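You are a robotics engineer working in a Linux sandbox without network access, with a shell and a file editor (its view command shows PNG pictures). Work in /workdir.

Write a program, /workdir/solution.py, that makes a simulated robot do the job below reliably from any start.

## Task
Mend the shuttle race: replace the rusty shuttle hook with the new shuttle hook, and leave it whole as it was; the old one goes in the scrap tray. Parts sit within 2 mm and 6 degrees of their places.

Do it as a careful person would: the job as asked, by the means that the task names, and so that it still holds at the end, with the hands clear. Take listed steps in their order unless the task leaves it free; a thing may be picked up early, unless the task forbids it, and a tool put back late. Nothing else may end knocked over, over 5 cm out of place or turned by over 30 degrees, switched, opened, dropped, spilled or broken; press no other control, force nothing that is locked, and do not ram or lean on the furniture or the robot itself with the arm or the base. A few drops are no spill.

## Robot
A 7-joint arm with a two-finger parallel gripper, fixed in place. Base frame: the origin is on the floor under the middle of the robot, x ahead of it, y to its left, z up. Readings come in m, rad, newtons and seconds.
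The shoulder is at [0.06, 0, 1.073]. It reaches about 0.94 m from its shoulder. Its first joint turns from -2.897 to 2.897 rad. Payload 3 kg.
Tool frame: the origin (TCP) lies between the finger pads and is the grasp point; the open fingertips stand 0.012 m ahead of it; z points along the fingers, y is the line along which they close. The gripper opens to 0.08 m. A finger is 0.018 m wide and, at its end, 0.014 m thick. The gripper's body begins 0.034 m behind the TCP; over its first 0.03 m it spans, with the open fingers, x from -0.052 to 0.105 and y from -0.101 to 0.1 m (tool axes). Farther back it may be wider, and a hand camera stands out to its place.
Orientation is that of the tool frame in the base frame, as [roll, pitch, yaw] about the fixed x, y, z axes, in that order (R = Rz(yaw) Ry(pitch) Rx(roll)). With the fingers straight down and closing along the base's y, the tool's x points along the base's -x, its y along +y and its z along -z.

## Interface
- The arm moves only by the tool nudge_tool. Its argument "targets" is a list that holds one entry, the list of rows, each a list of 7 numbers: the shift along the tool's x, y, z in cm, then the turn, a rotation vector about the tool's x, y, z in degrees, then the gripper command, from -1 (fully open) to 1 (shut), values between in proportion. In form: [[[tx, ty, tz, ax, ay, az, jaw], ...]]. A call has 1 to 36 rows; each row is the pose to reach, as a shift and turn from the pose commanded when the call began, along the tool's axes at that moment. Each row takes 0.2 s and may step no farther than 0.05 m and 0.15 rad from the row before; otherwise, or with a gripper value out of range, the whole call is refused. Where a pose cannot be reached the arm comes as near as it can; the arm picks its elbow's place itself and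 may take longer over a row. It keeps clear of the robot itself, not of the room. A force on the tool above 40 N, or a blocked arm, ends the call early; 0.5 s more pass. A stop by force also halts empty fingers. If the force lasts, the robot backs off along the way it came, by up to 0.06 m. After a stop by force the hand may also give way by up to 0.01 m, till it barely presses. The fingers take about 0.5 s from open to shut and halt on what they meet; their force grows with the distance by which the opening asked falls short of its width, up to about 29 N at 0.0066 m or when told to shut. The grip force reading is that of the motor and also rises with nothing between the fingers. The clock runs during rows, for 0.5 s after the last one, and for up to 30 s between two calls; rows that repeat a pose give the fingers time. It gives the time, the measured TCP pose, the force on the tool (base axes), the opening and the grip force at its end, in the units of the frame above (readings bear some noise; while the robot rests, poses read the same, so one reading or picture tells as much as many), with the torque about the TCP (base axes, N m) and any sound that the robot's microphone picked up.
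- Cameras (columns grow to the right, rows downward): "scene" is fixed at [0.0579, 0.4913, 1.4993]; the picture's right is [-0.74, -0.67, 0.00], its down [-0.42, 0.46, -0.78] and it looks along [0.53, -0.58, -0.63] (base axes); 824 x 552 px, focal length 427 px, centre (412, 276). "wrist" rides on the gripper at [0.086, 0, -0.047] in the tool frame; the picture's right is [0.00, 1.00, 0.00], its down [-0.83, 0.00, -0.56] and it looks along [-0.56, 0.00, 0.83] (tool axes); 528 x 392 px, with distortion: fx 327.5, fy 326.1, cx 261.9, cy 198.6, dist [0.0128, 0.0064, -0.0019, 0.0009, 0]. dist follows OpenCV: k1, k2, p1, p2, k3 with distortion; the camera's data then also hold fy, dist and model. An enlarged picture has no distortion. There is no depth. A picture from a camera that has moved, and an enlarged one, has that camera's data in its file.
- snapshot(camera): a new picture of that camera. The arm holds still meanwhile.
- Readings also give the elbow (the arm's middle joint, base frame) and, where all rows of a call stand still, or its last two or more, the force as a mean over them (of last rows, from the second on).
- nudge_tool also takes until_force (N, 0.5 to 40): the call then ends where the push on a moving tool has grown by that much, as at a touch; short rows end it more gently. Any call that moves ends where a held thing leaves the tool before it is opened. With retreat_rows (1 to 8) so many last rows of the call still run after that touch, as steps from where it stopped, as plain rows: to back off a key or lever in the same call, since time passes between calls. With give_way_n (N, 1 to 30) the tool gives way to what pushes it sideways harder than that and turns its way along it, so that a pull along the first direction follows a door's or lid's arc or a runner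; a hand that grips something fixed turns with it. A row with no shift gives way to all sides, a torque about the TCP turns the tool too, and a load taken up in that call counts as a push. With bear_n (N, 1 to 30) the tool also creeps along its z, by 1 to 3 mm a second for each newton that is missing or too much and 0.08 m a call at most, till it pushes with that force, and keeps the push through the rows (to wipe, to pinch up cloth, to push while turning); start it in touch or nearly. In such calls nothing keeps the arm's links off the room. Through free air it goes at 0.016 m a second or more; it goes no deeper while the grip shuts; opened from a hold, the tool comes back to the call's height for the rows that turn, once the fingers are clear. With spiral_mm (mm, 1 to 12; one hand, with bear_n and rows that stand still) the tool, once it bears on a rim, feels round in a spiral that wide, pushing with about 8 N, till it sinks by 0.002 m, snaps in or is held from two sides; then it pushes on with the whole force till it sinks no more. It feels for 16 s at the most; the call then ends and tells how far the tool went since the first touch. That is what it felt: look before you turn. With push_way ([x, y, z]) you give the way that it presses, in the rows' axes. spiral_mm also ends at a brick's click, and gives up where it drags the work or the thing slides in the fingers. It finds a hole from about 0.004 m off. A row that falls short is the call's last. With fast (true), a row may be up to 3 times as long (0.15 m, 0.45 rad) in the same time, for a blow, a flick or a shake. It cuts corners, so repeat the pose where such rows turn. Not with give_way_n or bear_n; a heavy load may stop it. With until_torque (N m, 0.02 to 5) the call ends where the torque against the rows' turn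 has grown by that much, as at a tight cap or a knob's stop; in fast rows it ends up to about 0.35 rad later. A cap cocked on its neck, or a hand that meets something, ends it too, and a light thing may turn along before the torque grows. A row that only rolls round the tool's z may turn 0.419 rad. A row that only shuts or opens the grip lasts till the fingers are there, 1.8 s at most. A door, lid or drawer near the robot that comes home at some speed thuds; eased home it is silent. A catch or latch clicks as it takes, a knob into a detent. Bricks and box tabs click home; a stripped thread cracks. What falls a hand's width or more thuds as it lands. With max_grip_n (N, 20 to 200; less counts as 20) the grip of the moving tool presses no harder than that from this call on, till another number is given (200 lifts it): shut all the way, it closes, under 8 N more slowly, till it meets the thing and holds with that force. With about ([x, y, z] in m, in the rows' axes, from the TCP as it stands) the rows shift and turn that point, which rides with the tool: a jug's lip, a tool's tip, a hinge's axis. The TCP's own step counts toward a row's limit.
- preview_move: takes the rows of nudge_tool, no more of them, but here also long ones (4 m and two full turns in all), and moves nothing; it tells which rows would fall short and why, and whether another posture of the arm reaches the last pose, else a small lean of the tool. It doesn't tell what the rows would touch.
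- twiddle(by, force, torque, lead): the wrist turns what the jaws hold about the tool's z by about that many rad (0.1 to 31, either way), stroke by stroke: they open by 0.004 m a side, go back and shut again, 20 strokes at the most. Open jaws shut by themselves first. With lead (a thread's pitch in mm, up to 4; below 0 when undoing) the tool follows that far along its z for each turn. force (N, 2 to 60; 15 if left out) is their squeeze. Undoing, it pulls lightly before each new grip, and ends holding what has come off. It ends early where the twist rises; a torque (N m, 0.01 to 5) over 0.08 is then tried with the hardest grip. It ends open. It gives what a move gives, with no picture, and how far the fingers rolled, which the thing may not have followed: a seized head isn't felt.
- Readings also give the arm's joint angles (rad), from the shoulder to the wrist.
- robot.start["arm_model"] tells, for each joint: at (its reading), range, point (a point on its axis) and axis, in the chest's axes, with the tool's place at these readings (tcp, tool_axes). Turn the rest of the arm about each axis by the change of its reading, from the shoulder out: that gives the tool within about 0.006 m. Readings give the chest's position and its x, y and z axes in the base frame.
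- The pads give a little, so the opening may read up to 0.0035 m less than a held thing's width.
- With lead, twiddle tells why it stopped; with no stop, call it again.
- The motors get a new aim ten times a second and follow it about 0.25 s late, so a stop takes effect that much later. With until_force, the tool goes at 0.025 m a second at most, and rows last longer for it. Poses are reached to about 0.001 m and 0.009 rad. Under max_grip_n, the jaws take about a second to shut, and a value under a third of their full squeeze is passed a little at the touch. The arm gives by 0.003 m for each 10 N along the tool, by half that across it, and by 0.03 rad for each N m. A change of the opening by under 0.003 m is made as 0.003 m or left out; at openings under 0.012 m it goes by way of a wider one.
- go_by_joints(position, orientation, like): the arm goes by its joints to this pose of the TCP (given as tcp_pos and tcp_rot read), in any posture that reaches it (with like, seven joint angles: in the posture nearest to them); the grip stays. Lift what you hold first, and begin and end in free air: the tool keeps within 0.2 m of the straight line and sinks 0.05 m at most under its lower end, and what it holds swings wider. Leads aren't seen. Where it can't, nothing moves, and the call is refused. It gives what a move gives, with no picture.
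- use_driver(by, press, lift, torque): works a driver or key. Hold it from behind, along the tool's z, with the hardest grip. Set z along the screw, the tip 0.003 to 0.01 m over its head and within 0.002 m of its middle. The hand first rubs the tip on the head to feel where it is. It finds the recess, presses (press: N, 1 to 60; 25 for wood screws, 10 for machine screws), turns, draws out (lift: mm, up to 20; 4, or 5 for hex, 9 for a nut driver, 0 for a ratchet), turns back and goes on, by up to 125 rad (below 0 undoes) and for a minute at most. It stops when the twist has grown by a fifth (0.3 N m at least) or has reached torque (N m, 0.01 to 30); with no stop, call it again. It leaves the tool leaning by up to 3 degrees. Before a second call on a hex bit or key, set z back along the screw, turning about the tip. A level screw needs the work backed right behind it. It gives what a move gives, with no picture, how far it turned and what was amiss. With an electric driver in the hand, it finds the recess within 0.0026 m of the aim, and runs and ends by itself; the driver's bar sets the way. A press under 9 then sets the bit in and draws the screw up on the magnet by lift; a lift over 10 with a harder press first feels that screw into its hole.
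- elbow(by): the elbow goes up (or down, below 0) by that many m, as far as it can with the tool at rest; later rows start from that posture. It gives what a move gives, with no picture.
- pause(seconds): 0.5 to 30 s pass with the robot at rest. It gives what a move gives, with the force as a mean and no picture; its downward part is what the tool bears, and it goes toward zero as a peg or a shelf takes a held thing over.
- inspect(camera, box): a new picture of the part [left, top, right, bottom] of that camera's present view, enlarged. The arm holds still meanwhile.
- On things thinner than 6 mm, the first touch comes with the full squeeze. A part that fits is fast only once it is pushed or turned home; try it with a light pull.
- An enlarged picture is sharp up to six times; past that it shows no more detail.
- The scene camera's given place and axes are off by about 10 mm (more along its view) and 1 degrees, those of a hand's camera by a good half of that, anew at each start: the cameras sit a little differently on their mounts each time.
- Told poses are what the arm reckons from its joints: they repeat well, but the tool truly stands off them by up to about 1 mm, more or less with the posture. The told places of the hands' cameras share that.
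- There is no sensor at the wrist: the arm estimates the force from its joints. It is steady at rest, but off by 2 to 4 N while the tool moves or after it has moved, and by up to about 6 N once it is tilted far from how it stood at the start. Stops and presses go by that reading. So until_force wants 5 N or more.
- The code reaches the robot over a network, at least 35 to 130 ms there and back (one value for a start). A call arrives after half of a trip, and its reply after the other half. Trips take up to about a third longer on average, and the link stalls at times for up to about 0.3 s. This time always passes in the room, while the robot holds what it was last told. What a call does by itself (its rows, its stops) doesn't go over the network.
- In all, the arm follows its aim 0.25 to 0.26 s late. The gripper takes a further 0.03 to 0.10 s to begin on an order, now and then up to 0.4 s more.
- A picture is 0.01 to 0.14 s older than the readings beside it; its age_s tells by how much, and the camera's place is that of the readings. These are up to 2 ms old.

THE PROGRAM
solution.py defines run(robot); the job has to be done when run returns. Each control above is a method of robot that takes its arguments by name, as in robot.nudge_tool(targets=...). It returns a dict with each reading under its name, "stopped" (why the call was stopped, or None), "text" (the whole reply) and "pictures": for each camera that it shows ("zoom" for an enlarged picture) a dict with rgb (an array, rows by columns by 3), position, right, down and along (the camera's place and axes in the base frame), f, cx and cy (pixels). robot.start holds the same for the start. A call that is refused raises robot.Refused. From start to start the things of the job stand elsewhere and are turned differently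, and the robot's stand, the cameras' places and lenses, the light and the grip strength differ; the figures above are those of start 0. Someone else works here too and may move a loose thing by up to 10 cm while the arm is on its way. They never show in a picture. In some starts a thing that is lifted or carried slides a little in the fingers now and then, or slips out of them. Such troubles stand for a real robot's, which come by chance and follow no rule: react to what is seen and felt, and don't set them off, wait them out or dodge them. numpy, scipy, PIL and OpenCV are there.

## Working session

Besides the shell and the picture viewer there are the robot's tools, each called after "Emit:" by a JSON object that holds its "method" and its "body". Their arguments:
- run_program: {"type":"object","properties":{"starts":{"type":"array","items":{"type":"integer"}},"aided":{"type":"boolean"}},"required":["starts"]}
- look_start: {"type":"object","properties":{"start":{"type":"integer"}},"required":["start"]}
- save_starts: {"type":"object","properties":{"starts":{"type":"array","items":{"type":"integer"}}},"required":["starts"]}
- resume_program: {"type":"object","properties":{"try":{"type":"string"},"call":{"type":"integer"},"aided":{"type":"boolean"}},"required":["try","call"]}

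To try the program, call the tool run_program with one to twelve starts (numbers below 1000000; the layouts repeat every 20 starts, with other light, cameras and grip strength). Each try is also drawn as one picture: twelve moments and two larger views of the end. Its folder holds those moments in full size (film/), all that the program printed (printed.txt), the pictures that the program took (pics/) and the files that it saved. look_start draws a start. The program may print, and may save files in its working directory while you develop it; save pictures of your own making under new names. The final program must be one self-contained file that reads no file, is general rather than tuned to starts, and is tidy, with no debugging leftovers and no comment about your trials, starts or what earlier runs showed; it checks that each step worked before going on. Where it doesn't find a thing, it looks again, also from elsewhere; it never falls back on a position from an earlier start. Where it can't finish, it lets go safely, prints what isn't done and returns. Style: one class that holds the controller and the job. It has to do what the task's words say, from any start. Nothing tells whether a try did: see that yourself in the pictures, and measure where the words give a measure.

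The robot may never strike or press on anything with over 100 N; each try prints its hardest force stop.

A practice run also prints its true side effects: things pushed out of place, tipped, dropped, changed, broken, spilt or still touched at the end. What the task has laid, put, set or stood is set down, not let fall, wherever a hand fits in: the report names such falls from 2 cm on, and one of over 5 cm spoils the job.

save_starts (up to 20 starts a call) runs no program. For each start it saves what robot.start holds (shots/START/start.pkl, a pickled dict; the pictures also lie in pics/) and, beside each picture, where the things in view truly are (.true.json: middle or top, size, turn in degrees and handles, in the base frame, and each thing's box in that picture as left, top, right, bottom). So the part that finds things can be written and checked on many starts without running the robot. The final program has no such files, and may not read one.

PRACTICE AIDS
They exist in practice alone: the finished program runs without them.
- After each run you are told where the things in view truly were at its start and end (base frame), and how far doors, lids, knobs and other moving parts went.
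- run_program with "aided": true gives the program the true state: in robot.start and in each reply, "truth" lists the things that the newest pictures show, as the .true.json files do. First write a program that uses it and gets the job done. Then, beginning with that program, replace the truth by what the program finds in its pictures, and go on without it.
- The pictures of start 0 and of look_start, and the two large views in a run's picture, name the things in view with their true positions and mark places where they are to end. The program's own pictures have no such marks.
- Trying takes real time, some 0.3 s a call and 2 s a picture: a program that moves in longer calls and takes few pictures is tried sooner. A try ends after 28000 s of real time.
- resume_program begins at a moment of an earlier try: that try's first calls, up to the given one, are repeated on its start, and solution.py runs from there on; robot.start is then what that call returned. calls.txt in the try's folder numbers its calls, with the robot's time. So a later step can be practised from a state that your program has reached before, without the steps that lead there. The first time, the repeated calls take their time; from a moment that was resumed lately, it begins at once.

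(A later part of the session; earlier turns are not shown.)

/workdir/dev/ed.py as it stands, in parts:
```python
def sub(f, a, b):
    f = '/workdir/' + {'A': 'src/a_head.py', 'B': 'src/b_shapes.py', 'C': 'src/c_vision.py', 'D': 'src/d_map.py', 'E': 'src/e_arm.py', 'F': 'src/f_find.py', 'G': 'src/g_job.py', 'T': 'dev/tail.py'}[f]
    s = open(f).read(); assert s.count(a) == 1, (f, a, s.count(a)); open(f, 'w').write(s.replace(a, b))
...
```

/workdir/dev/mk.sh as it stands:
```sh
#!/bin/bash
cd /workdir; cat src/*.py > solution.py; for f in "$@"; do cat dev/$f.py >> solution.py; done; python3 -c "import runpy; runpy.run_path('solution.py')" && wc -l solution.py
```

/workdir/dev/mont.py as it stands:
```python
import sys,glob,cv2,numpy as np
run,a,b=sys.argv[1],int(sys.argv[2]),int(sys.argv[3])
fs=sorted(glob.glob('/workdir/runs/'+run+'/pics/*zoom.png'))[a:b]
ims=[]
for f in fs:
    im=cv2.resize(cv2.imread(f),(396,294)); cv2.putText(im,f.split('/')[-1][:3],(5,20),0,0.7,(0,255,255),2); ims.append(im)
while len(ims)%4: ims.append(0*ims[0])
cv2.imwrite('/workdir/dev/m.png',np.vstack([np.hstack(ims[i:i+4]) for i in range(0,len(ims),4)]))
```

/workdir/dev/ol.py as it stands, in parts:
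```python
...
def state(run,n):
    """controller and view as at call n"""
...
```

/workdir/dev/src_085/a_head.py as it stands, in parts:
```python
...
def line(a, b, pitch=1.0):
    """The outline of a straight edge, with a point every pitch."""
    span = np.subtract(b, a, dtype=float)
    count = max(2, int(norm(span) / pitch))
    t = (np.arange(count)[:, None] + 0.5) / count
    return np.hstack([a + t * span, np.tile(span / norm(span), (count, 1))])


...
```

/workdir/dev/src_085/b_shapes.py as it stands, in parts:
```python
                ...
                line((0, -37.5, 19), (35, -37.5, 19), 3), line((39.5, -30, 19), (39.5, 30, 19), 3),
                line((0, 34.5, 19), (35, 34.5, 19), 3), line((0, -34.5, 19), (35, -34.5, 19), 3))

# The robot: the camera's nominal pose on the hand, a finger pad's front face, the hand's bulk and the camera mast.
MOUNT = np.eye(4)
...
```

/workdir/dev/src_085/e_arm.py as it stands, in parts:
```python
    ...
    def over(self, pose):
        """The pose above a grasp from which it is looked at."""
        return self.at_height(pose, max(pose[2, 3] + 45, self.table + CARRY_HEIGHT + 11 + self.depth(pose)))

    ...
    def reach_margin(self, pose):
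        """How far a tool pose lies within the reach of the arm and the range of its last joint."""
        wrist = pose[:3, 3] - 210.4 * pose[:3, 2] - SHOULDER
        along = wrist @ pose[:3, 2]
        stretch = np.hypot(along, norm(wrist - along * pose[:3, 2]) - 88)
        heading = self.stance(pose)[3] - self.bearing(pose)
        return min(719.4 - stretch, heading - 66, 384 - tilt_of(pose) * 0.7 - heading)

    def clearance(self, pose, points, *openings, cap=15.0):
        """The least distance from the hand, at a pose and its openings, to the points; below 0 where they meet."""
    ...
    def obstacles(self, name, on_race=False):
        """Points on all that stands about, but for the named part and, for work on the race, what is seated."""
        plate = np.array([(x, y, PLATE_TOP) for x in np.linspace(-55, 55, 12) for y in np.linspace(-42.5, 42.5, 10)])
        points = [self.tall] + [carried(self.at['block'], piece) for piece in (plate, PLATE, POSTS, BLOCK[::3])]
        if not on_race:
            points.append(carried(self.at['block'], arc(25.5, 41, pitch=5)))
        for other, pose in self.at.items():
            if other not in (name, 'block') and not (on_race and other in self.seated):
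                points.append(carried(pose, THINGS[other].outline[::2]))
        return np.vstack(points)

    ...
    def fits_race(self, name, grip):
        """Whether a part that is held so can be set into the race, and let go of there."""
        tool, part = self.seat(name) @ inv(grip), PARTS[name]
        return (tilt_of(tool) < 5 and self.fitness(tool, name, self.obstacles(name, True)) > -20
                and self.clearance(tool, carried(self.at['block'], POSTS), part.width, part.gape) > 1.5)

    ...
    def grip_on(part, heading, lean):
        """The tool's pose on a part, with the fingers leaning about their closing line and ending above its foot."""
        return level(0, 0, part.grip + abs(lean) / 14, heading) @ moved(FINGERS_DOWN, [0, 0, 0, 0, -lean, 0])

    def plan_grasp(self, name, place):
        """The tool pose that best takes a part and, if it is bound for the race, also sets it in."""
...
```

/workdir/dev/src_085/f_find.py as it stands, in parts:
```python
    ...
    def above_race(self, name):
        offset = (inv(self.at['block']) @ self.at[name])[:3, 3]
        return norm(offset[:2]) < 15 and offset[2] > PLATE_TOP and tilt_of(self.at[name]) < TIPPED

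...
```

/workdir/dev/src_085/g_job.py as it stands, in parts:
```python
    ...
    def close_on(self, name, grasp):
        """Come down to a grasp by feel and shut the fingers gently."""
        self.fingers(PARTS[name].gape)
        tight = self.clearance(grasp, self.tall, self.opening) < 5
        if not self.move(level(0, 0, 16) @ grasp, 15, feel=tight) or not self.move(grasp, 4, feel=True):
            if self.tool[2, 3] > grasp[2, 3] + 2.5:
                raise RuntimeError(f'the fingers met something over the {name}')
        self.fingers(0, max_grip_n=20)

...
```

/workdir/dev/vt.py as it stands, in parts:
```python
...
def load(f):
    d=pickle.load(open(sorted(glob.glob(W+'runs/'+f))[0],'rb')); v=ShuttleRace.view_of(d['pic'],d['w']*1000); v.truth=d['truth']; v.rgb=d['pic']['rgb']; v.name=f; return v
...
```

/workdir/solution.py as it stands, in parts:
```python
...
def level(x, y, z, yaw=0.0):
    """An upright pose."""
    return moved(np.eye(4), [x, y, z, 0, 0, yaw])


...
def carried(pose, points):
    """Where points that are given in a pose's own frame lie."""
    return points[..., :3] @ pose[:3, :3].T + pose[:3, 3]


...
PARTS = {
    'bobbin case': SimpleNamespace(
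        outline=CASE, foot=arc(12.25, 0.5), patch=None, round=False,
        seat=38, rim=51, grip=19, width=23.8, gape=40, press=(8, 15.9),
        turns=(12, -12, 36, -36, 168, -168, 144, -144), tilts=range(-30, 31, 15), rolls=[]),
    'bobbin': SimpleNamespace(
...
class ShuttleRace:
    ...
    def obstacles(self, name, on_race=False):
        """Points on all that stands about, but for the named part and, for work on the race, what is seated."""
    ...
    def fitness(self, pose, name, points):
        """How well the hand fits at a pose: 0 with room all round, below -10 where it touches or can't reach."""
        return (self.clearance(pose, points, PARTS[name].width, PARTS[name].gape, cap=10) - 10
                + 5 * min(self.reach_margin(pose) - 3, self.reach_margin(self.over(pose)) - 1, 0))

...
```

```bash
cd /workdir; awk '($1>=98 && $1<=169)' runs/085_start5042/log.txt | grep -v ' look \[' | cut -c1-200 | sed -n 1,110p
```

```text
 98 118.5  spot 98 rusty hook 20 [68.0 566.1 782.4 y100.0 t0.0] m 0.75  
 98 118.5 BRING new hook race
 99 130.3    nudge 13 [  35.49 -258.59   -0.59    4.03    5.15  -73.33    0.55] feel -> [ 12.4 822.2 863.5] F [-0.2, -0.5, -1.2] w 18.5  
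100 130.3  spot 100 new hook 20 [15.1 825.1 778.3 y-124.8 t0.0] m 0.76  
100 130.3 PICK new hook [15.1 825.1 797.4 y93.1 t8.0] turn -52 room 8.2 reach 5.1
101 132.4    nudge 4 [-2.33  2.3  50.18 -0.39  1.96  0.23  0.55]  -> [ 15.7 825.9 815. ] F [1.0, -0.7, 1.1] w 18.5  
102 134.0    nudge 5 [-2.71 -1.35 17.49  0.08 -0.19  0.1   0.55] feel -> [ 13.3 824.9 795.9] F [1.1, -0.4, -0.7] w 18.5  
103 135.9    nudge 2 [0. 0. 0. 0. 0. 0. 1.]  -> [ 13.5 824.8 795.7] F [1.1, -0.4, -0.4] w 4.3  
104 135.9  hold 104  new hook grip [-2.07 -0.14 17.21] change [-0.23 -0.14 -0.26] [0.   0.02 1.3 ] m 0.79 [14.4 824.8 778.5 y-126.0 t0.2] 
105 137.7    nudge 6 [ 1.19  0.   -8.42  0.    0.    0.    1.  ]  -> [ 13.1 824.9 804.2] F [0.4, -0.1, -0.9] w 4.1  
106 140.3    nudge 10 [  8.16   0.09 -57.49   0.     0.     0.     1.  ]  -> [ 13.8 825.3 862.7] F [0.6, -0.8, -1.1] w 4.1  
107 142.0    nudge 5 [-75.    35.05 -10.67  -0.    -0.     0.     1.  ]  -> [ 52.  751.1 862.6] F [0.3, 0.8, -0.8] w 4.1  
108 147.3    nudge 24 [  0.4    1.     0.35 -18.03  -2.07 136.68   1.  ]  -> [ 53.4 752.3 862.6] F [0.6, -0.4, -0.7] w 4.1  
109 148.4    nudge 2 [ 0.18  0.71  0.35 -0.53  1.07 11.62  1.  ]  -> [ 52.5 751.4 862.2] F [0.4, -0.4, 0.5] w 4.1  
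110 150.6    nudge 8 [ 95.02 123.81  13.6   -0.09  -0.05  -0.09   1.  ]  -> [  2.7 602.3 862.1] F [0.4, 0.7, -0.4] w 4.1  
111 151.3    nudge 1 [-0.91 -0.49  4.66 -0.09  0.01 -0.09  1.  ]  -> [  2.6 603.7 857.4] F [0.5, 0.7, 0.2] w 4.1  
112 151.3  hold 112  new hook grip [-2.14 -0.13 17.2 ] change [-0.07  0.01 -0.01] [ 0.    0.09 -0.2 ] m 0.84 [3.4 602.7 840.2 y84.8 t0.0] 
112 151.3 SET new hook [4.0 602.0 778.1 y84.6 t0.0] room 12.1 reach 142.3
113 152.4    nudge 2 [-2.85 -0.24 26.97 -0.04 -0.04  0.19  1.  ]  -> [  3.8 602.9 831.1] F [0.7, -0.5, -1.5] w 4.1  
114 154.3    nudge 7 [-4.53  0.41 31.44  0.36  0.27 -0.29  1.  ] feel -> [  3.3 602.8 798.7] F [0.6, 0.1, -1.1] w 4.1  
115 155.8    nudge 3 [-0.55 -0.01  3.82  0.    0.    0.    1.  ] feel -> [  3.2 602.9 795.5] F [0.3, -0.2, -1.0] w 4.1 stopped in row 3: the force on the tool changed by as much as was aske 
115 155.8  lower new hook False rel [-93.8 36.5 -36.0 y-14.8 t0.2]
116 157.0    nudge 2 [0.   0.   0.   0.   0.   0.   0.55]  -> [  3.2 602.8 795.5] F [0.3, -0.2, -1.1] w 18.0  
117 159.0    nudge 7 [  9.69   0.24 -67.77   0.    -0.     0.     0.55]  -> [  2.7 602.4 863.8] F [0.8, -0.7, -1.4] w 18.0  
118 160.3    nudge 3 [  0.06  -0.76   0.8    0.86  -8.1  -10.86   0.55]  -> [  3.4 602.7 863.2] F [1.0, -0.8, -1.5] w 18.0  
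119 160.3  spot 119 new hook 20 [4.6 601.6 778.2 y85.9 t0.0] m 0.78  
119 160.3 PICK new hook [4.6 601.6 797.2 y-44.1 t0.0] turn -40 room 10.2 reach 154.6
120 162.1    nudge 4 [ 0.29  0.12 50.03  0.03 -0.03 -1.25  0.55]  -> [  3.6 602.3 812.8] F [-0.1, -0.1, -0.2] w 18.0  
121 163.5    nudge 4 [ 0.15  0.01 15.68 -0.32  0.    0.35  0.55] feel -> [  4.  602.6 797.7] F [0.7, -0.4, -0.4] w 18.0  
122 165.6    nudge 2 [0. 0. 0. 0. 0. 0. 1.]  -> [  4.  602.6 797.6] F [0.6, -0.4, -0.3] w 3.6  
123 165.6  hold 123  new hook grip [-0.05 -0.18 19.53] change [-0.08 -0.18  0.  ] [0.   0.01 0.38] m 0.74 [4.5 601.7 778.2 y85.5 t0.0] 
124 167.4    nudge 6 [-0.01  0.07 -8.5   0.    0.    0.    1.  ]  -> [  4.3 602.7 805.7] F [1.4, -0.5, -1.4] w 3.4  
125 169.8    nudge 9 [ -0.11   0.46 -53.91   0.     0.     0.     1.  ]  -> [  3.6 602.5 860.2] F [1.7, -0.7, -1.5] w 3.4  
126 171.6    nudge 6 [-54.62 -84.78   0.13  -0.18   0.12 -14.1    1.  ]  -> [ 24.1 701.3 859.4] F [0.3, -0.4, -0.6] w 3.4  
127 172.3    nudge 1 [-0.17  0.12 -0.14 -0.04 -0.11 -0.12  1.  ]  -> [ 24.2 701.1 859.4] F [0.3, -0.6, -0.6] w 3.4  
128 172.3  hold 128  new hook grip [-0.14 -0.16 19.54] change [-0.09  0.02  0.01] [-0.    0.05 -0.11] m 0.68 [24.6 700.4 839.8 y99.6 t0.1] 
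128 172.3  spot 128 block 20 [23.6 700.3 777.9 y99.5 t0.0] m 0.81 rel [-0.2 1.0 -0.2 y-0.1 t0.1] 
129 174.0    nudge 4 [-0.15 -0.03 17.92  0.07 -0.14  0.06  1.  ] feel -> [ 23.6 701.4 841.3] F [0.0, -0.7, -0.5] w 3.4  
130 174.0  hold 130  new hook grip [-0.13 -0.15 19.56] change [0.01 0.02 0.01] [-0.   -0.02  0.87] m 0.62 [24.1 700.7 822.0 y98.7 t0.1] 
131 176.0    nudge 7 [ 0.01 -0.09  9.1   0.    0.    0.    1.  ] feel -> [ 23.4 701.6 837.5] F [0.4, -1.3, -0.8] w 3.6 stopped in row 7: the force on the tool changed by as much as was aske 
131 176.0  lower new hook False rel [0.6 -0.4 4.1 y-0.9 t0.2]
132 177.8    nudge 6 [-0.    0.07 -8.5   0.    0.    0.    1.  ]  -> [ 23.9 701.2 845.9] F [1.4, -0.2, -1.4] w 3.6  
133 178.5    nudge 1 [ -0.52   0.78 -13.65   0.02  -0.17  -0.88   1.  ]  -> [ 22.6 700.1 859.9] F [-0.2, -0.5, -2.2] w 3.6  
134 178.5  hold 134  new hook grip [-0.48 -0.28 19.9 ] change [-0.35 -0.13  0.34] [ 0.   -0.05  0.67] m 0.58 [22.6 700.4 840.2 y98.9 t0.6] 
134 178.5  spot 134 block 20 [23.8 700.9 778.3 y99.5 t0.0] m 0.79 rel [0.6 -0.3 0.4 y-0.0 t0.0] 
135 180.2    nudge 4 [ 1.41 -1.62 17.85 -0.15  0.59 -0.55  1.  ] feel -> [ 24.3 701.2 841.6] F [0.1, -0.8, -0.7] w 3.6  
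136 180.2  hold 136 WIDE 0.54 new hook grip [-0.64 -0.2  19.89] change [-0.16  0.07 -0.  ] [ 0.   -0.08  0.16] m 0.58 [24.2 700.9 821.7 y99.2 t0.1] 
137 182.4    nudge 6 [ 0.   -0.09  8.42  0.    0.    0.    1.  ] feel -> [ 24.3 701.3 836.9] F [0.8, -1.1, -0.4] w 3.4 stopped in row 6: the force on the tool changed by as much as was aske 
137 182.4  lower new hook False rel [0.0 -0.5 2.8 y-0.3 t0.2]
138 184.2    nudge 6 [ 0.    0.09 -8.5   0.    0.    0.    1.  ]  -> [ 24.1 700.8 845.9] F [0.5, -0.8, -1.5] w 3.4  
139 185.0    nudge 1 [ -0.43  -0.02 -14.     0.03  -0.07  -0.29   1.  ]  -> [ 24.3 701.6 859.6] F [0.6, -0.8, -0.9] w 3.4  
140 185.0  hold 140 WIDE 0.55 new hook grip [-2.08 -0.24 20.37] change [-1.44 -0.04  0.47] [ 0.03 -4.54  0.65] m 0.63 [22.8 701.9 839.1 y98.9 t4.5] 
140 185.0  spot 140 block 20 [23.7 700.2 778.1 y99.5 t0.0] m 0.78 rel [-0.6 0.2 -0.2 y0.1 t0.0] 
141 186.8    nudge 4 [ 0.56 -0.12 16.86  0.08  4.54 -0.48  1.  ] feel -> [ 24.4 701.5 842.7] F [0.7, -0.8, -1.1] w 3.6  
142 186.8  hold 142  new hook grip [-1.95 -0.02 20.27] change [ 0.13  0.23 -0.1 ] [-0.    0.11  1.11] m 0.56 [25.0 700.8 822.3 y98.4 t0.5] 
143 189.2    nudge 7 [-0.75 -0.04  9.13  0.    0.    0.    1.  ] feel -> [ 24.4 701.9 836.5] F [1.3, -1.1, 0.0] w 3.6 stopped in row 7: the force on the tool changed by as much as was aske 
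143 189.2  lower new hook False rel [0.8 -1.2 2.0 y-1.2 t0.5]
144 190.4    nudge 2 [0.   0.   0.   0.   0.   0.   0.55]  -> [ 24.4 701.8 836.4] F [1.4, -1.2, -0.7] w 17.8  
145 191.9    nudge 5 [  3.78   0.25 -44.84   0.    -0.    -0.     0.55]  -> [ 25.5 701.1 881.8] F [-0.1, -0.5, -1.0] w 17.8  
146 194.1    nudge 7 [ -2.34   1.3    3.53   1.75  -4.47 -37.72   0.55]  -> [ 22.9 701.  877.7] F [1.5, -1.2, -0.3] w 17.8  
147 194.1  spot 147 block 20 [23.9 701.5 779.0 y99.7 t0.0] m 0.74 rel [1.2 -0.4 0.9 y0.1 t0.0] 
147 194.1  spot 147 new hook 20 [23.3 700.3 815.0 y92.9 t0.0] m 0.49 rel [-1.0 0.8 36.0 y-6.8 t0.0] 
147 194.1  tipped 147 new hook 20 [26.8 701.2 818.1 y98.0 t8.0] m 0.78 
148 203.1    nudge 14 [ 1.78 -1.99 -3.73 -1.38  8.67 81.37  0.55]  -> [ 23.9 703.2 881.6] F [0.8, -0.8, -0.3] w 17.8  
149 203.1  spot 149 new hook 20 [26.3 698.8 818.1 y98.6 t7.8] m 0.80 rel [-3.0 -1.9 39.1 y-1.1 t7.8] 
149 203.1  tipped 149 new hook 20 [26.3 698.8 818.2 y98.6 t7.8] m 0.81 
149 203.1 PICK new hook [24.5 700.6 836.9 y-81.4 t7.8] turn -90 room 5.3 reach 83.9
150 209.2    nudge 2 [-2.2   2.98 29.02 -0.31  0.06  9.38  0.55]  -> [ 23.8 702.2 852. ] F [-0.3, -0.7, -0.2] w 17.8  
151 210.6    nudge 4 [-0.86  1.45 15.25 -0.12 -0.22 -0.26  0.55] feel -> [ 23.9 701.  836.8] F [0.4, -0.5, -1.1] w 17.8  
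152 212.7    nudge 2 [0. 0. 0. 0. 0. 0. 1.]  -> [ 23.8 700.9 836.8] F [0.3, -0.4, -1.2] w 3.6  
153 212.7  hold 153  new hook grip [-0.39 -0.07 19.49] change [-0.15 -0.07  0.4 ] [-0.    0.02  1.55] m 0.69 [25.6 698.8 817.6 y97.0 t7.8] 
154 214.5    nudge 6 [ 0.89 -0.71 -8.42  0.    0.    0.    1.  ]  -> [ 23.3 700.8 845.3] F [0.3, -1.0, -1.3] w 3.6  
155 215.7    nudge 3 [  1.86  -1.51 -17.57   0.     0.     0.     1.  ]  -> [ 23.3 700.7 863.2] F [-0.4, 0.3, -0.8] w 3.6  
156 216.7    nudge 2 [-0.97 -0.14  0.08 -4.55 -6.37 -2.4   1.  ]  -> [ 23.2 701.5 862.9] F [0.2, -0.7, -0.8] w 3.6  
157 217.4    nudge 1 [-0.14 -0.14  3.49  0.42 -0.24  0.01  1.  ]  -> [ 23.5 701.7 859.3] F [0.1, -0.6, -0.6] w 3.6  
158 217.4  hold 158 WIDE 0.54 new hook grip [-0.51  0.01 19.6 ] change [-0.12  0.08  0.11] [-0.    0.33  0.56] m 0.56 [23.7 701.7 840.0 y99.1 t0.3] 
158 217.4  spot 158 block 20 [23.0 700.1 778.3 y99.6 t0.0] m 0.65 rel [-1.2 1.1 -0.7 y-0.1 t0.0] 
159 219.2    nudge 4 [ 1.66  0.44 17.63 -0.19 -0.19 -0.47  1.  ] feel -> [ 23.8 700.6 841.6] F [0.2, -0.5, -1.0] w 3.6  
160 219.2  hold 160  new hook grip [-0.62 -0.02 19.7 ] change [-0.11 -0.03  0.1 ] [-0.    0.04  0.18] m 0.58 [24.0 700.8 821.9 y99.4 t0.3] 
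161 220.1    nudge 1 [ 0.37  0.3  -0.    0.    0.    0.    1.  ]  -> [ 23.8 700.6 841.8] F [0.3, -0.4, -1.2] w 3.6  
162 220.1  hold 162  new hook grip [-0.69 -0.02 19.77] change [-0.08  0.    0.06] [-0.   -0.03 -0.1 ] m 0.59 [24.0 700.9 822.0 y99.5 t0.3] 
163 220.9    nudge 1 [ 0.41  0.32 -0.    0.    0.    0.    1.  ]  -> [ 23.6 699.9 841.9] F [0.3, -0.4, -1.4] w 3.6  
164 220.9  hold 164  new hook grip [-0.76 -0.03 19.85] change [-0.06 -0.01  0.09] [-0.   -0.1  -1.01] m 0.60 [23.8 700.0 822.0 y100.5 t0.3] 
165 222.8    nudge 6 [ 0.08 -0.01  8.61  0.    0.    0.    1.  ] feel -> [ 23.6 699.7 834.2] F [-0.3, -1.1, 1.4] w 3.6  
165 222.8  lower new hook True rel [-0.3 -0.9 0.1 y0.9 t0.2]
166 223.9    nudge 2 [0.   0.   0.   0.   0.   0.   0.55]  -> [ 23.5 699.5 833.1] F [-0.2, 0.0, -1.1] w 18.5  
167 225.5    nudge 5 [ -0.4   -0.03 -45.    -0.     0.     0.     0.55]  -> [ 23.4 699.1 878. ] F [-0.3, -0.4, -1.5] w 18.5  
168 229.1    nudge 15 [ -1.82   0.48  -0.24  -0.51   0.49 -87.49   0.55]  -> [ 22.1 701.3 878.2] F [0.7, -1.1, 0.2] w 18.5  
169 229.1  spot 169 block 20 [23.9 701.0 778.2 y99.8 t0.0] m 0.76 rel [0.7 -1.1 -0.1 y0.2 t0.0] 
169 229.1  spot 169 new hook 20 [24.6 701.6 814.3 y100.6 t0.0] m 0.85 rel [0.5 -0.8 36.1 y0.8 t0.0] 
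169 229.1 BRING race ring race
```

```bash
cd /workdir; cat dev/ed.py dev/ol.py; cat dev/e26.py; cat dev/res.py; grep -v 'nudge\| spot \| look \[' runs/072_start407/log.txt | awk '$1>=140' | cut -c1-200 | head -40; ls runs/072_start407/*.pkl
```

```text
def sub(f, a, b):
    f = '/workdir/' + {'A': 'src/a_head.py', 'B': 'src/b_shapes.py', 'C': 'src/c_vision.py', 'D': 'src/d_map.py', 'E': 'src/e_arm.py', 'F': 'src/f_find.py', 'G': 'src/g_job.py', 'T': 'dev/tail.py'}[f]
    s = open(f).read(); assert s.count(a) == 1, (f, a, s.count(a)); open(f, 'w').write(s.replace(a, b))
def between(f, a, b, new):
    f = '/workdir/' + {'A': 'src/a_head.py', 'B': 'src/b_shapes.py', 'C': 'src/c_vision.py', 'D': 'src/d_map.py', 'E': 'src/e_arm.py', 'F': 'src/f_find.py', 'G': 'src/g_job.py', 'T': 'dev/tail.py'}[f]
    s = open(f).read(); assert s.count(a) == 1, (f, a, s.count(a)); i = s.index(a); j = s.index(b, i + 1) if b else len(s); open(f, 'w').write(s[:i] + new + s[j:])
A, B, C, D, E, F, G, T = 'ABCDEFGT'
import sys,json; sys.path.insert(0,'/workdir/dev')
from vt import *
def state(run,n):
    """controller and view as at call n"""
    run=W+'runs/'+run+'/'; m=pickle.load(open(run+'meta.pkl','rb')); fs=sorted(glob.glob(run+'pics/*zoom.png'))
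    k=[r['n'] for r in m['meta']].index(n); r=m['meta'][k]; f=fs[k]
    j=json.load(open(f[:-4]+'.json')); j['rgb']=np.array(Image.open(f).convert('RGB'))
    s=new(); v=s.view_of(j,r['opening']); v.rgb=j['rgb']; v.truth=r['truth']
    for key in('lens','table','held','grip','at','seated'): setattr(s,key,r[key])
    s.mat,s.free,s.tall=m['mat'],m['free'],m['tall']; s.tool=v.tool; s.opening=r['opening']; s.failed_turns=[]; s.lost=None
    return s,v
def calls(run): return [r['n'] for r in pickle.load(open(W+'runs/'+run+'/meta.pkl','rb'))['meta']]

CASES = [((184, 717), '072_start405/state258.pkl', 'bobbin', 6), ((10, 767), '072_start406/state42.pkl', 'bobbin', 1),
         ((110, 640), '072_start404/state102.pkl', 'rusty hook', 3), ((600, 400), '072_start400/state134.pkl', None, 4)]
def run(robot):
    _, state, name, step = min(CASES, key=lambda c: norm(1000 * np.array(robot.start['tcp_pos'][:2]) - c[0]))
    s = resumed(robot, state); s.log('STATE', state)
    try:
        done = False
        if name:
            s.at[name] = s.upright(s.tool, 62)
            if name in s.seated: s.seated.remove(name)
            done = s.recover(name)
        for k in range(step + bool(done), min(step + 2, 8)): s.bring(*STEPS[k])
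        s.withdraw()
    except Exception: s.log(traceback.format_exc()); _print(traceback.format_exc()[-400:])
    pickle.dump(dict(meta=s.meta, mat=s.mat, free=s.free, tall=s.tall, lens=s.lens, table=s.table), open('meta.pkl', 'wb'))


def resumed(robot, state):
    spy = Spy(robot); s = Dev.__new__(Dev); s.meta = []; s.log = spy.log
    ShuttleRace.__init__(s, spy)
    for k, v in pickle.load(open('/workdir/runs/' + state, 'rb')).items(): setattr(s, k, v)
    spy.start = dict(robot.start); spy.start['pictures'] = {'wrist': dict(f=327.5, cx=261.9, cy=198.6)}
    s.jaw = 1 - s.opening / 40
    def say(*a, **k):
        if 'file' in k: return _print(*a, **k)
        spy.log('PRINT', *a); _print(*a)
    globals()['print'] = say
    return s
140 201.8 SET rusty hook [177.5 654.1 781.2 y86.2 t0.0] room 6.4 reach 108.0
143 206.6  lower rusty hook True rel [-121.9 5.1 -31.3 y0.4 t0.0]
147 211.8 BRING new hook race
150 218.8 PICK new hook [276.4 673.0 796.6 y-113.6 t0.0] turn 30 room 11.1 reach 97.0
154 224.2  hold 154  new hook grip [ 0.    0.06 18.86] change [-0.06  0.06 -0.03] [-0.   -0.    0.22] m 0.77 [276.3 673.1 777.6 y-53.9 t0.0] TRUE [277.6 674.5 777.0 y-54.0 t0]
160 234.3 PRINT DROP new hook 0.46 rel [-52.7 -49.9 62.3 y-76.4 t0.0] TRUE [247.8 750.6 764.0 y-98.0 t153]
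160 234.3 PRINT Setback: dropped.
160 234.3 RECOVER new hook
169 250.7  tipped 169 new hook 70 [253.7 748.3 784.9 y85.4 t28.7] m 0.58 TRUE [247.8 750.6 764.0 y-98.0 t153]
171 264.6  tipped 171 new hook 20 [250.1 750.9 779.6 y96.8 t34.0] m 0.52 TRUE [247.8 750.6 764.0 y-98.0 t153]
173 271.8  tipped 173 new hook 20 [255.6 748.4 785.9 y92.3 t27.4] m 0.60 TRUE [247.8 750.6 764.0 y-98.0 t153]
173 271.8 PICK upturned new hook [254.2 747.7 795.9 y-2.8 t0.0] turn -12 room 11.9 reach 31.7
178 284.3  hold 178  upturned new hook grip [ 0.58 -0.07 18.16] change [ 0.03 -0.07 -1.17] [0.   0.04 0.4 ] m 0.54 [254.3 747.9 778.0 y98.8 t0.1] TRUE [247.8 749.6 765.0 y-98.0 t153]
180 288.7 TURN upturned new hook
180 288.7 PRINT Setback: there is no room on the mat for the upturned new hook.
180 288.7 RECOVER upturned new hook
180 288.7 PRINT Setback: there is no room on the mat for the upturned new hook.
180 288.7 RECOVER upturned new hook
180 288.7 PRINT Setback: there is no room on the mat for the upturned new hook.
180 288.7 RECOVER upturned new hook
180 288.7 PRINT Setback: there is no room on the mat for the upturned new hook.
180 288.7 RECOVER upturned new hook
180 288.7 PRINT Setback: there is no room on the mat for the upturned new hook.
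180 288.7 RECOVER upturned new hook
180 288.7 PRINT Setback: there is no room on the mat for the upturned new hook.
180 288.7 RECOVER upturned new hook
180 288.7 PRINT Setback: there is no room on the mat for the upturned new hook.
180 288.7 RECOVER upturned new hook
180 288.7 PRINT Setback: there is no room on the mat for the upturned new hook.
180 288.7 RECOVER upturned new hook
180 288.7 PRINT Setback: there is no room on the mat for the upturned new hook.
180 288.7 RECOVER upturned new hook
180 288.7 PRINT Setback: there is no room on the mat for the upturned new hook.
180 288.7 RECOVER upturned new hook
180 288.7 PRINT Setback: there is no room on the mat for the upturned new hook.
180 288.7 PRINT Stopped: there is no room on the mat for the upturned new hook. Not done: new hook to the race, race ring to the race, bobbin to the race, bobbin case to the race
181 322.7  lower upturned new hook False rel [-23.1 -66.5 -35.4 y12.6 t0.1]
runs/072_start407/meta.pkl
runs/072_start407/state128.pkl
runs/072_start407/state147.pkl
runs/072_start407/state42.pkl
runs/072_start407/state83.pkl
```

```bash
cd /workdir; cat > dev/u20.py <<'E'
from ol import *
import solution as S
s,v=state('072_start407',178)
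s.held='upturned new hook'
m=pickle.load(open('/workdir/runs/072_start407/meta.pkl','rb'))
r=[r for r in m['meta'] if r['n']==178][0]
print({k:np.round(p[:3,3]) for k,p in s.at.items()}, s.seated, s.grip)
name=s.held; part=S.PARTS[name]; pts=s.obstacles(name)
best=[]
free=s.free.copy(); mid=len(free)//2
img=np.dstack([free*60]*3).astype('u1'); img=cv2.resize(img,None,fx=3,fy=3,interpolation=0)
def px(p):
    q=S.carried(np.linalg.inv(s.mat),p)[...,:2]/2+mid; return np.rint(q*3+1).astype(int)
for p in px(pts): cv2.circle(img,tuple(p.tolist()),1,(255,255,255),-1)
for x in range(-200,200,10):
  for y in range(-200,200,10):
    c=(y//2+mid,x//2+mid)
    if not free[c]: continue
    w=S.carried(s.mat,np.array([x,y,0.])); 
    f=[min(s.fitness(S.level(w[0],w[1],s.table,t)@h,name,pts) for h in part.rolls) for t in range(-180,180,15)]
    k=int(np.argmax(f)); best.append((f[k],np.round(w),-180+15*k))
    cv2.circle(img,tuple(px(w).tolist()),4,(0,255,0) if f[k]>-9 else (0,200,255) if f[k]>-13 else (0,0,120),-1)
best.sort(key=lambda b:-b[0]); print(best[:12])
cv2.imwrite('/workdir/dev/a.png',img)
E
cat dev/vt.py | head -30; cd dev; PYTHONPATH=/workdir python3 u20.py
```

```text
import pickle,glob,sys,os,time
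W='/workdir/'
def source(parts=None):
    return ''.join(open(f).read() for f in sorted(glob.glob(W+'src/*.py')))
exec(source())
from PIL import Image
np.set_printoptions(precision=2,suppress=True,linewidth=170)
def load(f):
    d=pickle.load(open(sorted(glob.glob(W+'runs/'+f))[0],'rb')); v=ShuttleRace.view_of(d['pic'],d['w']*1000); v.truth=d['truth']; v.rgb=d['pic']['rgb']; v.name=f; return v
def new():
    s=ShuttleRace.__new__(ShuttleRace); s.lens=inv(MOUNT); return s
def tpose(v,n,z=None):
    t=v.truth[n]; c=np.array(t['centre'])*1000; T=level(c[0],c[1],t['foot_top_z'][0]*1000 if z is None else z,t['yaw'])
    return T@level(0,-4.2 if 'hook' in n else -12.3 if 'case' in n else 0,0)
def draw(s,v,items,k=1.0,text=''):
    im=cv2.resize(v.rgb,None,fx=k,fy=k,interpolation=cv2.INTER_CUBIC)
    for pose,o in items:
        sh=s.unhidden(v,pose,o)
        for (u,w),b in zip(s.pixels(v,s.to_camera(v,pose),o),sh):
            cv2.circle(im,(int(((u+.5)*k-.5)*16),int(((w+.5)*k-.5)*16)),12,(255,0,0) if b else (255,255,0),-1,cv2.LINE_AA,4)
    cv2.putText(im,text,(4,14),0,0.45,(255,255,0),1); return im
def grid(ims,cols,f='dev/a.png',w=None):
    H=max(i.shape[0] for i in ims); Wd=max(i.shape[1] for i in ims); out=[]
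    for i in ims:
        c=np.zeros((H,Wd,3),np.uint8); c[:i.shape[0],:i.shape[1]]=i; out.append(c)
    while len(out)%cols: out.append(np.zeros_like(out[0]))
    im=Image.fromarray(np.vstack([np.hstack(out[i:i+cols]) for i in range(0,len(out),cols)]))
    if w: im=im.resize((w,im.height*w//im.width),Image.LANCZOS)
    im.save(W+f)
def xyz(T): return np.array([*T[:3,3],yaw_of(T)])Traceback (most recent call last):
  File "/workdir/dev/u20.py", line 1, in <module>
    from ol import *
  File "/workdir/dev/ol.py", line 2, in <module>
    from vt import *
  File "/workdir/dev/vt.py", line 5, in <module>
    exec(source())
    ~~~~^^^^^^^^^^
  File "<string>", line 10, in <module>
ModuleNotFoundError: No module named 'cv2'
```

```bash
cd /workdir; sed -i '/import solution as S/d; s/S\.\([A-Za-z]\)/\1/g' dev/u20.py; sed -i 's/PARTname/PARTS[name/' dev/u20.py; grep -n PART dev/u20.py; cd dev; python3 u20.py
```

```text
7:name=s.held; part=PARTS[name]; pts=s.obstacles(name)
{'block': array([190., 775., 777.]), 'tray': array([175., 648., 777.]), 'bobbin case': array([284., 746., 777.]), 'bobbin': array([250., 599., 777.]), 'race ring': array([289., 616., 777.]), 'rusty hook': array([177., 655., 781.]), 'upturned new hook': array([254., 748., 777.])} [] [[ 0.51 -0.86 -0.    0.  ]
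 [-0.86 -0.51  0.    0.06]
 [-0.   -0.   -1.   18.86]
 [ 0.    0.    0.    1.  ]]
[(np.float64(-2.2515850936929525), array([324., 590., 778.]), -135), (np.float64(-5.046821858813232), array([324., 580., 778.]), -135), (np.float64(-6.99828890894592), array([324., 680., 778.]), 105), (np.float64(-8.200376907828744), array([324., 670., 778.]), 105), (np.float64(-9.45387287454787), array([264., 600., 778.]), 120), (np.float64(-9.478524565826888), array([214., 580., 778.]), -105), (np.float64(-9.717977526816753), array([254., 590., 778.]), 105), (np.float64(-9.873439648015989), array([194., 580., 778.]), 150), (np.float64(-9.954726923719022), array([304., 590., 778.]), 120), (np.float64(-10.224635663762058), array([244., 580., 778.]), 135), (np.float64(-10.325155129338896), array([314., 640., 778.]), 45), (np.float64(-10.376981876293598), array([324., 690., 778.]), 90)]
```

View /workdir/dev/a.png

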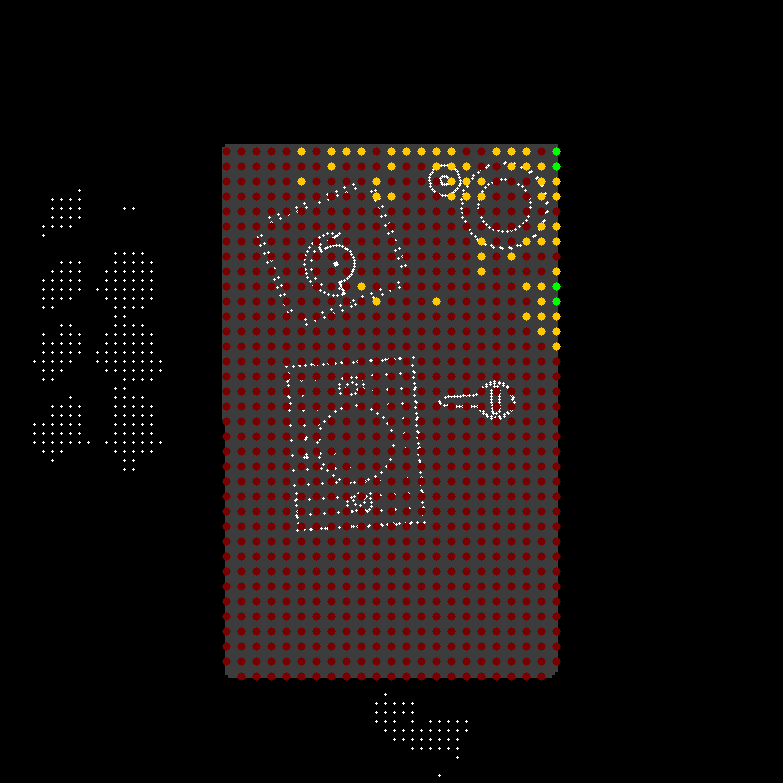

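```bash
cd /workdir/dev; cat > u21.py <<'E'
from ol import *
s,v=state('072_start407',178)
name='upturned new hook'; part=PARTS[name]; pts=s.obstacles(name)
for w in ((280,680),(300,680),(260,690),(300,660),(260,650)):
    print(w)
    for t in range(-180,180,15):
        P=level(*w,s.table,t)
        rm=[s.reach_margin(P@h) for h in part.rolls]; ro=[s.reach_margin(s.over(P@h)) for h in part.rolls]
        cl=[s.clearance(P@h,pts,part.width,part.gape,cap=10) for h in part.rolls]
        if min(rm)>-15: print('  ',t,np.round(rm),np.round(ro),np.round(cl))
E
python3 u21.py
```

```text
(280, 680)
   -135 [-3. -2. -3. -3.] [-3. -2. -3. -3.] [-15.  -1. -15.  -1.]
   -120 [12. 13. 12. 12.] [12. 13. 12. 12.] [-15.   6. -15.   0.]
   -105 [27. 28. 27. 27.] [27. 28. 27. 27.] [-4.  3. -4. -4.]
   -90 [42. -3. 42. 20.] [42.  6. 42. 27.] [-10.   3.  -9.  -5.]
   60 [100.  15. 101.  34.] [106.  24. 106.  42.] [  5. -14.  10. -12.]
   75 [76. 63. 75. 73.] [81. 73. 80. 81.] [-1. -5.  4. -1.]
   90 [53. 58. 50. 66.] [56. 58. 53. 66.] [ -1. -12.   2.  -9.]
   105 [30. 42. 26. 51.] [33. 42. 28. 51.] [ -0. -10.   3.  -9.]
   120 [12. 27.  5. 36.] [14. 27.  7. 36.] [  1. -12.   3. -10.]
   135 [ -3.  12. -10.  20.] [-1. 12. -9. 20.] [ 5. -5.  9. -2.]
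(300, 680)
   -135 [-2. -1. -2. -1.] [-2. -1. -2. -1.] [-12.   5. -13.  -1.]
   -120 [13. 14. 13. 14.] [13. 14. 13. 14.] [-13.   3. -13.  -4.]
   -105 [28. 29. 28. 29.] [28. 29. 28. 29.] [-6.  3. -4. -4.]
   -90 [ 43. -14.  43.  10.] [43. -5. 43. 16.] [-10.   3. -10.  -2.]
   60 [91. 14. 92. 32.] [97. 23. 98. 40.] [ -1. -11.   3.  -5.]
   75 [68. 61. 66. 70.] [72. 71. 71. 79.] [-1. -2.  3. -4.]
   90 [44. 56. 41. 64.] [48. 56. 44. 64.] [-1. -7.  3. -5.]
   105 [22. 41. 17. 49.] [25. 41. 19. 49.] [ 1. -7.  5. -3.]
   120 [ 4. 26. -3. 34.] [ 6. 26. -1. 34.] [ 6. -3.  9.  0.]
(260, 690)
   -135 [-5. -4. -5. -4.] [-5. -4. -5. -4.] [-14.  -4. -14.  -3.]
   -120 [10. 11. 10. 11.] [10. 11. 10. 11.] [-12.   4. -13.   4.]
   -105 [25. 26. 25. 26.] [25. 26. 25. 26.] [-11.   6. -11.  -1.]
   -90 [40. -1. 40. 20.] [40.  8. 40. 28.] [ -9.   5. -10.  -1.]
   60 [ 99.   6. 100.  26.] [105.  15. 106.  34.] [  6. -15.   7. -13.]
   75 [76. 54. 75. 65.] [80. 64. 79. 74.] [ 6. -8.  6. -6.]
   90 [52. 59. 49. 67.] [56. 59. 52. 67.] [  7. -10.  10. -12.]
   105 [29. 44. 25. 52.] [32. 44. 27. 52.] [  8. -10.   8. -11.]
   120 [10. 29.  4. 37.] [12. 29.  6. 37.] [ 6. -3.  2. -8.]
   135 [ -5.  14. -12.  22.] [ -3.  14. -11.  22.] [ -1. -11.  -1. -10.]
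(300, 660)
   -135 [-1. -0. -1. -1.] [-1. -0. -1. -1.] [-13.   3. -14.  -5.]
   -120 [14. 15. 14. 14.] [14. 15. 14. 14.] [-11.   3. -10.  -6.]
   -105 [29. 30. 29. 29.] [29. 30. 29. 29.] [-8.  3. -8. -6.]
   -90 [44.  3. 44. 27.] [44. 11. 44. 33.] [-4.  3. -4. -5.]
   45 [121. -12. 119.  14.] [121.  -4. 119.  21.] [-1. -5.  3. -5.]
   60 [106.  34. 104.  52.] [106.  43. 104.  60.] [-1. -3.  2. -5.]
   75 [85. 71. 84. 79.] [90. 71. 88. 79.] [-1. -6.  2. -6.]
   90 [62. 56. 58. 64.] [65. 56. 62. 64.] [-1. -9.  2. -6.]
   105 [40. 40. 35. 49.] [43. 40. 37. 49.] [-1. -6.  3. -6.]
   120 [22. 25. 15. 33.] [24. 25. 17. 33.] [-0. -1.  4. -5.]
   135 [ 8. 10.  1. 18.] [10. 10.  2. 18.] [ 3. -7.  7. -5.]
   150 [ 1. -5. -8.  3.] [ 2. -5. -7.  3.] [ 8. -7. 10. -5.]
(260, 650)
   -135 [-4. -3. -4. -4.] [-4. -3. -4. -4.] [-12.  -5. -13.  -3.]
   -120 [11. 12. 11. 12.] [11. 12. 11. 12.] [-6. -5. -6. -3.]
   -105 [26. 27. 26. 27.] [26. 27. 26. 27.] [-4.  0. -4. -3.]
   -90 [41. 33. 41. 42.] [41. 42. 41. 42.] [-1.  3. -2. -4.]
   -75 [ 56. -11.  56.  20.] [56. -3. 56. 26.] [-11.   3.  -8.  -5.]
   45 [123.   1. 122.  29.] [123.   9. 122.  36.] [ 8. -6.  9. -5.]
   60 [108.  46. 107.  66.] [108.  55. 107.  74.] [  1. -11.   5.  -8.]
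   75 [93. 73. 92. 82.] [93. 73. 92. 82.] [-0. -8.  1. -8.]
   90 [78. 58. 77. 67.] [78. 58. 77. 67.] [-1. -6.  2. -2.]
   105 [63. 43. 61. 51.] [63. 43. 62. 51.] [-1. -1.  3. -5.]
   120 [47. 28. 41. 36.] [49. 28. 42. 36.] [ -1.  -9.   2. -10.]
   135 [33. 13. 25. 21.] [34. 13. 26. 21.] [-1. -8.  2. -8.]
   150 [19. -2. 16.  6.] [19. -2. 17.  6.] [-1. -2. -1. -6.]
```

```bash
cd /workdir/dev; python3 - <<'E'
from ed import *
sub(B, """line((0, 34.5, 19), (35, 34.5, 19), 3), line((0, -34.5, 19), (35, -34.5, 19), 3))
""", """line((0, 34.5, 19), (35, 34.5, 19), 3), line((0, -34.5, 19), (35, -34.5, 19), 3))
TRAY_CORNERS = np.array(list(product((-42.5, -38, 38, 42.5), (-37.5, -33, 33, 37.5), [19])))
""")
sub(E, """        for other, pose in self.at.items():
            if other not in (name, 'block') and not (on_race and other in self.seated):
""", """        if 'tray' in self.at:
            points.append(carried(self.at['tray'], TRAY_CORNERS))
        for other, pose in self.at.items():
            if other not in (name, 'block') and not (on_race and other in self.seated):
""")
sub(G, "tight = self.clearance(grasp, self.tall, self.opening) < 5", "tight = self.clearance(grasp, self.obstacles(name, self.above_race(name)), self.opening) < 5")
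E
cat > u22.py <<'E'
from ol import *
s,v=state('085_start5043',151)
print(s.at['tray'][:3,3], s.at['race ring'][:3,3])
name='race ring'; s.at[name]=level(106.2,644.5,777,161.7)
for turn in range(-170,180,20):
    g=s.at[name]@s.grip_on(PARTS[name],turn-90,0)
    print(turn, round(s.clearance(g,s.obstacles(name),74),1), round(s.reach_margin(g)), s.fits_race(name, inv(s.grip_on(PARTS[name],turn-90,0))))
s.plan_grasp(name,'race'); print(s.turn)
E
python3 u22.py; python3 mont.py 085_start5043 151 151
```

```text
[177.15 568.37 777.14] [106.51 643.9  776.89]
-170 -1.3 110 True
-150 -1.2 130 True
-130 -0.1 150 True
-110 -2.2 148 False
-90 -1.2 128 False
-70 5.3 108 False
-50 1.8 88 True
-30 -3.3 68 True
-10 1.3 48 True
10 -1.3 28 True
30 -1.2 8 True
50 -0.1 -12 True
70 -2.2 -10 False
90 -3.1 10 False
110 -3.5 30 False
130 -2.1 50 True
150 -3.3 70 False
170 1.3 90 False
-10Traceback (most recent call last):
  File "/workdir/dev/mont.py", line 8, in <module>
    cv2.imwrite('/workdir/dev/m.png',np.vstack([np.hstack(ims[i:i+4]) for i in range(0,len(ims),4)]))
                                     ~~~~~~~~~^^^^^^^^^^^^^^^^^^^^^^^^^^^^^^^^^^^^^^^^^^^^^^^^^^^^^^
    return _nx.concatenate(arrs, 0, dtype=dtype, casting=casting)
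           ~~~~~~~~~~~~~~~^^^^^^^^^^^^^^^^^^^^^^^^^^^^^^^^^^^^^^^
ValueError: need at least one array to concatenate
```

```bash
cd /workdir; dev/mk.sh tail stress
```

```text
1529 solution.py
```

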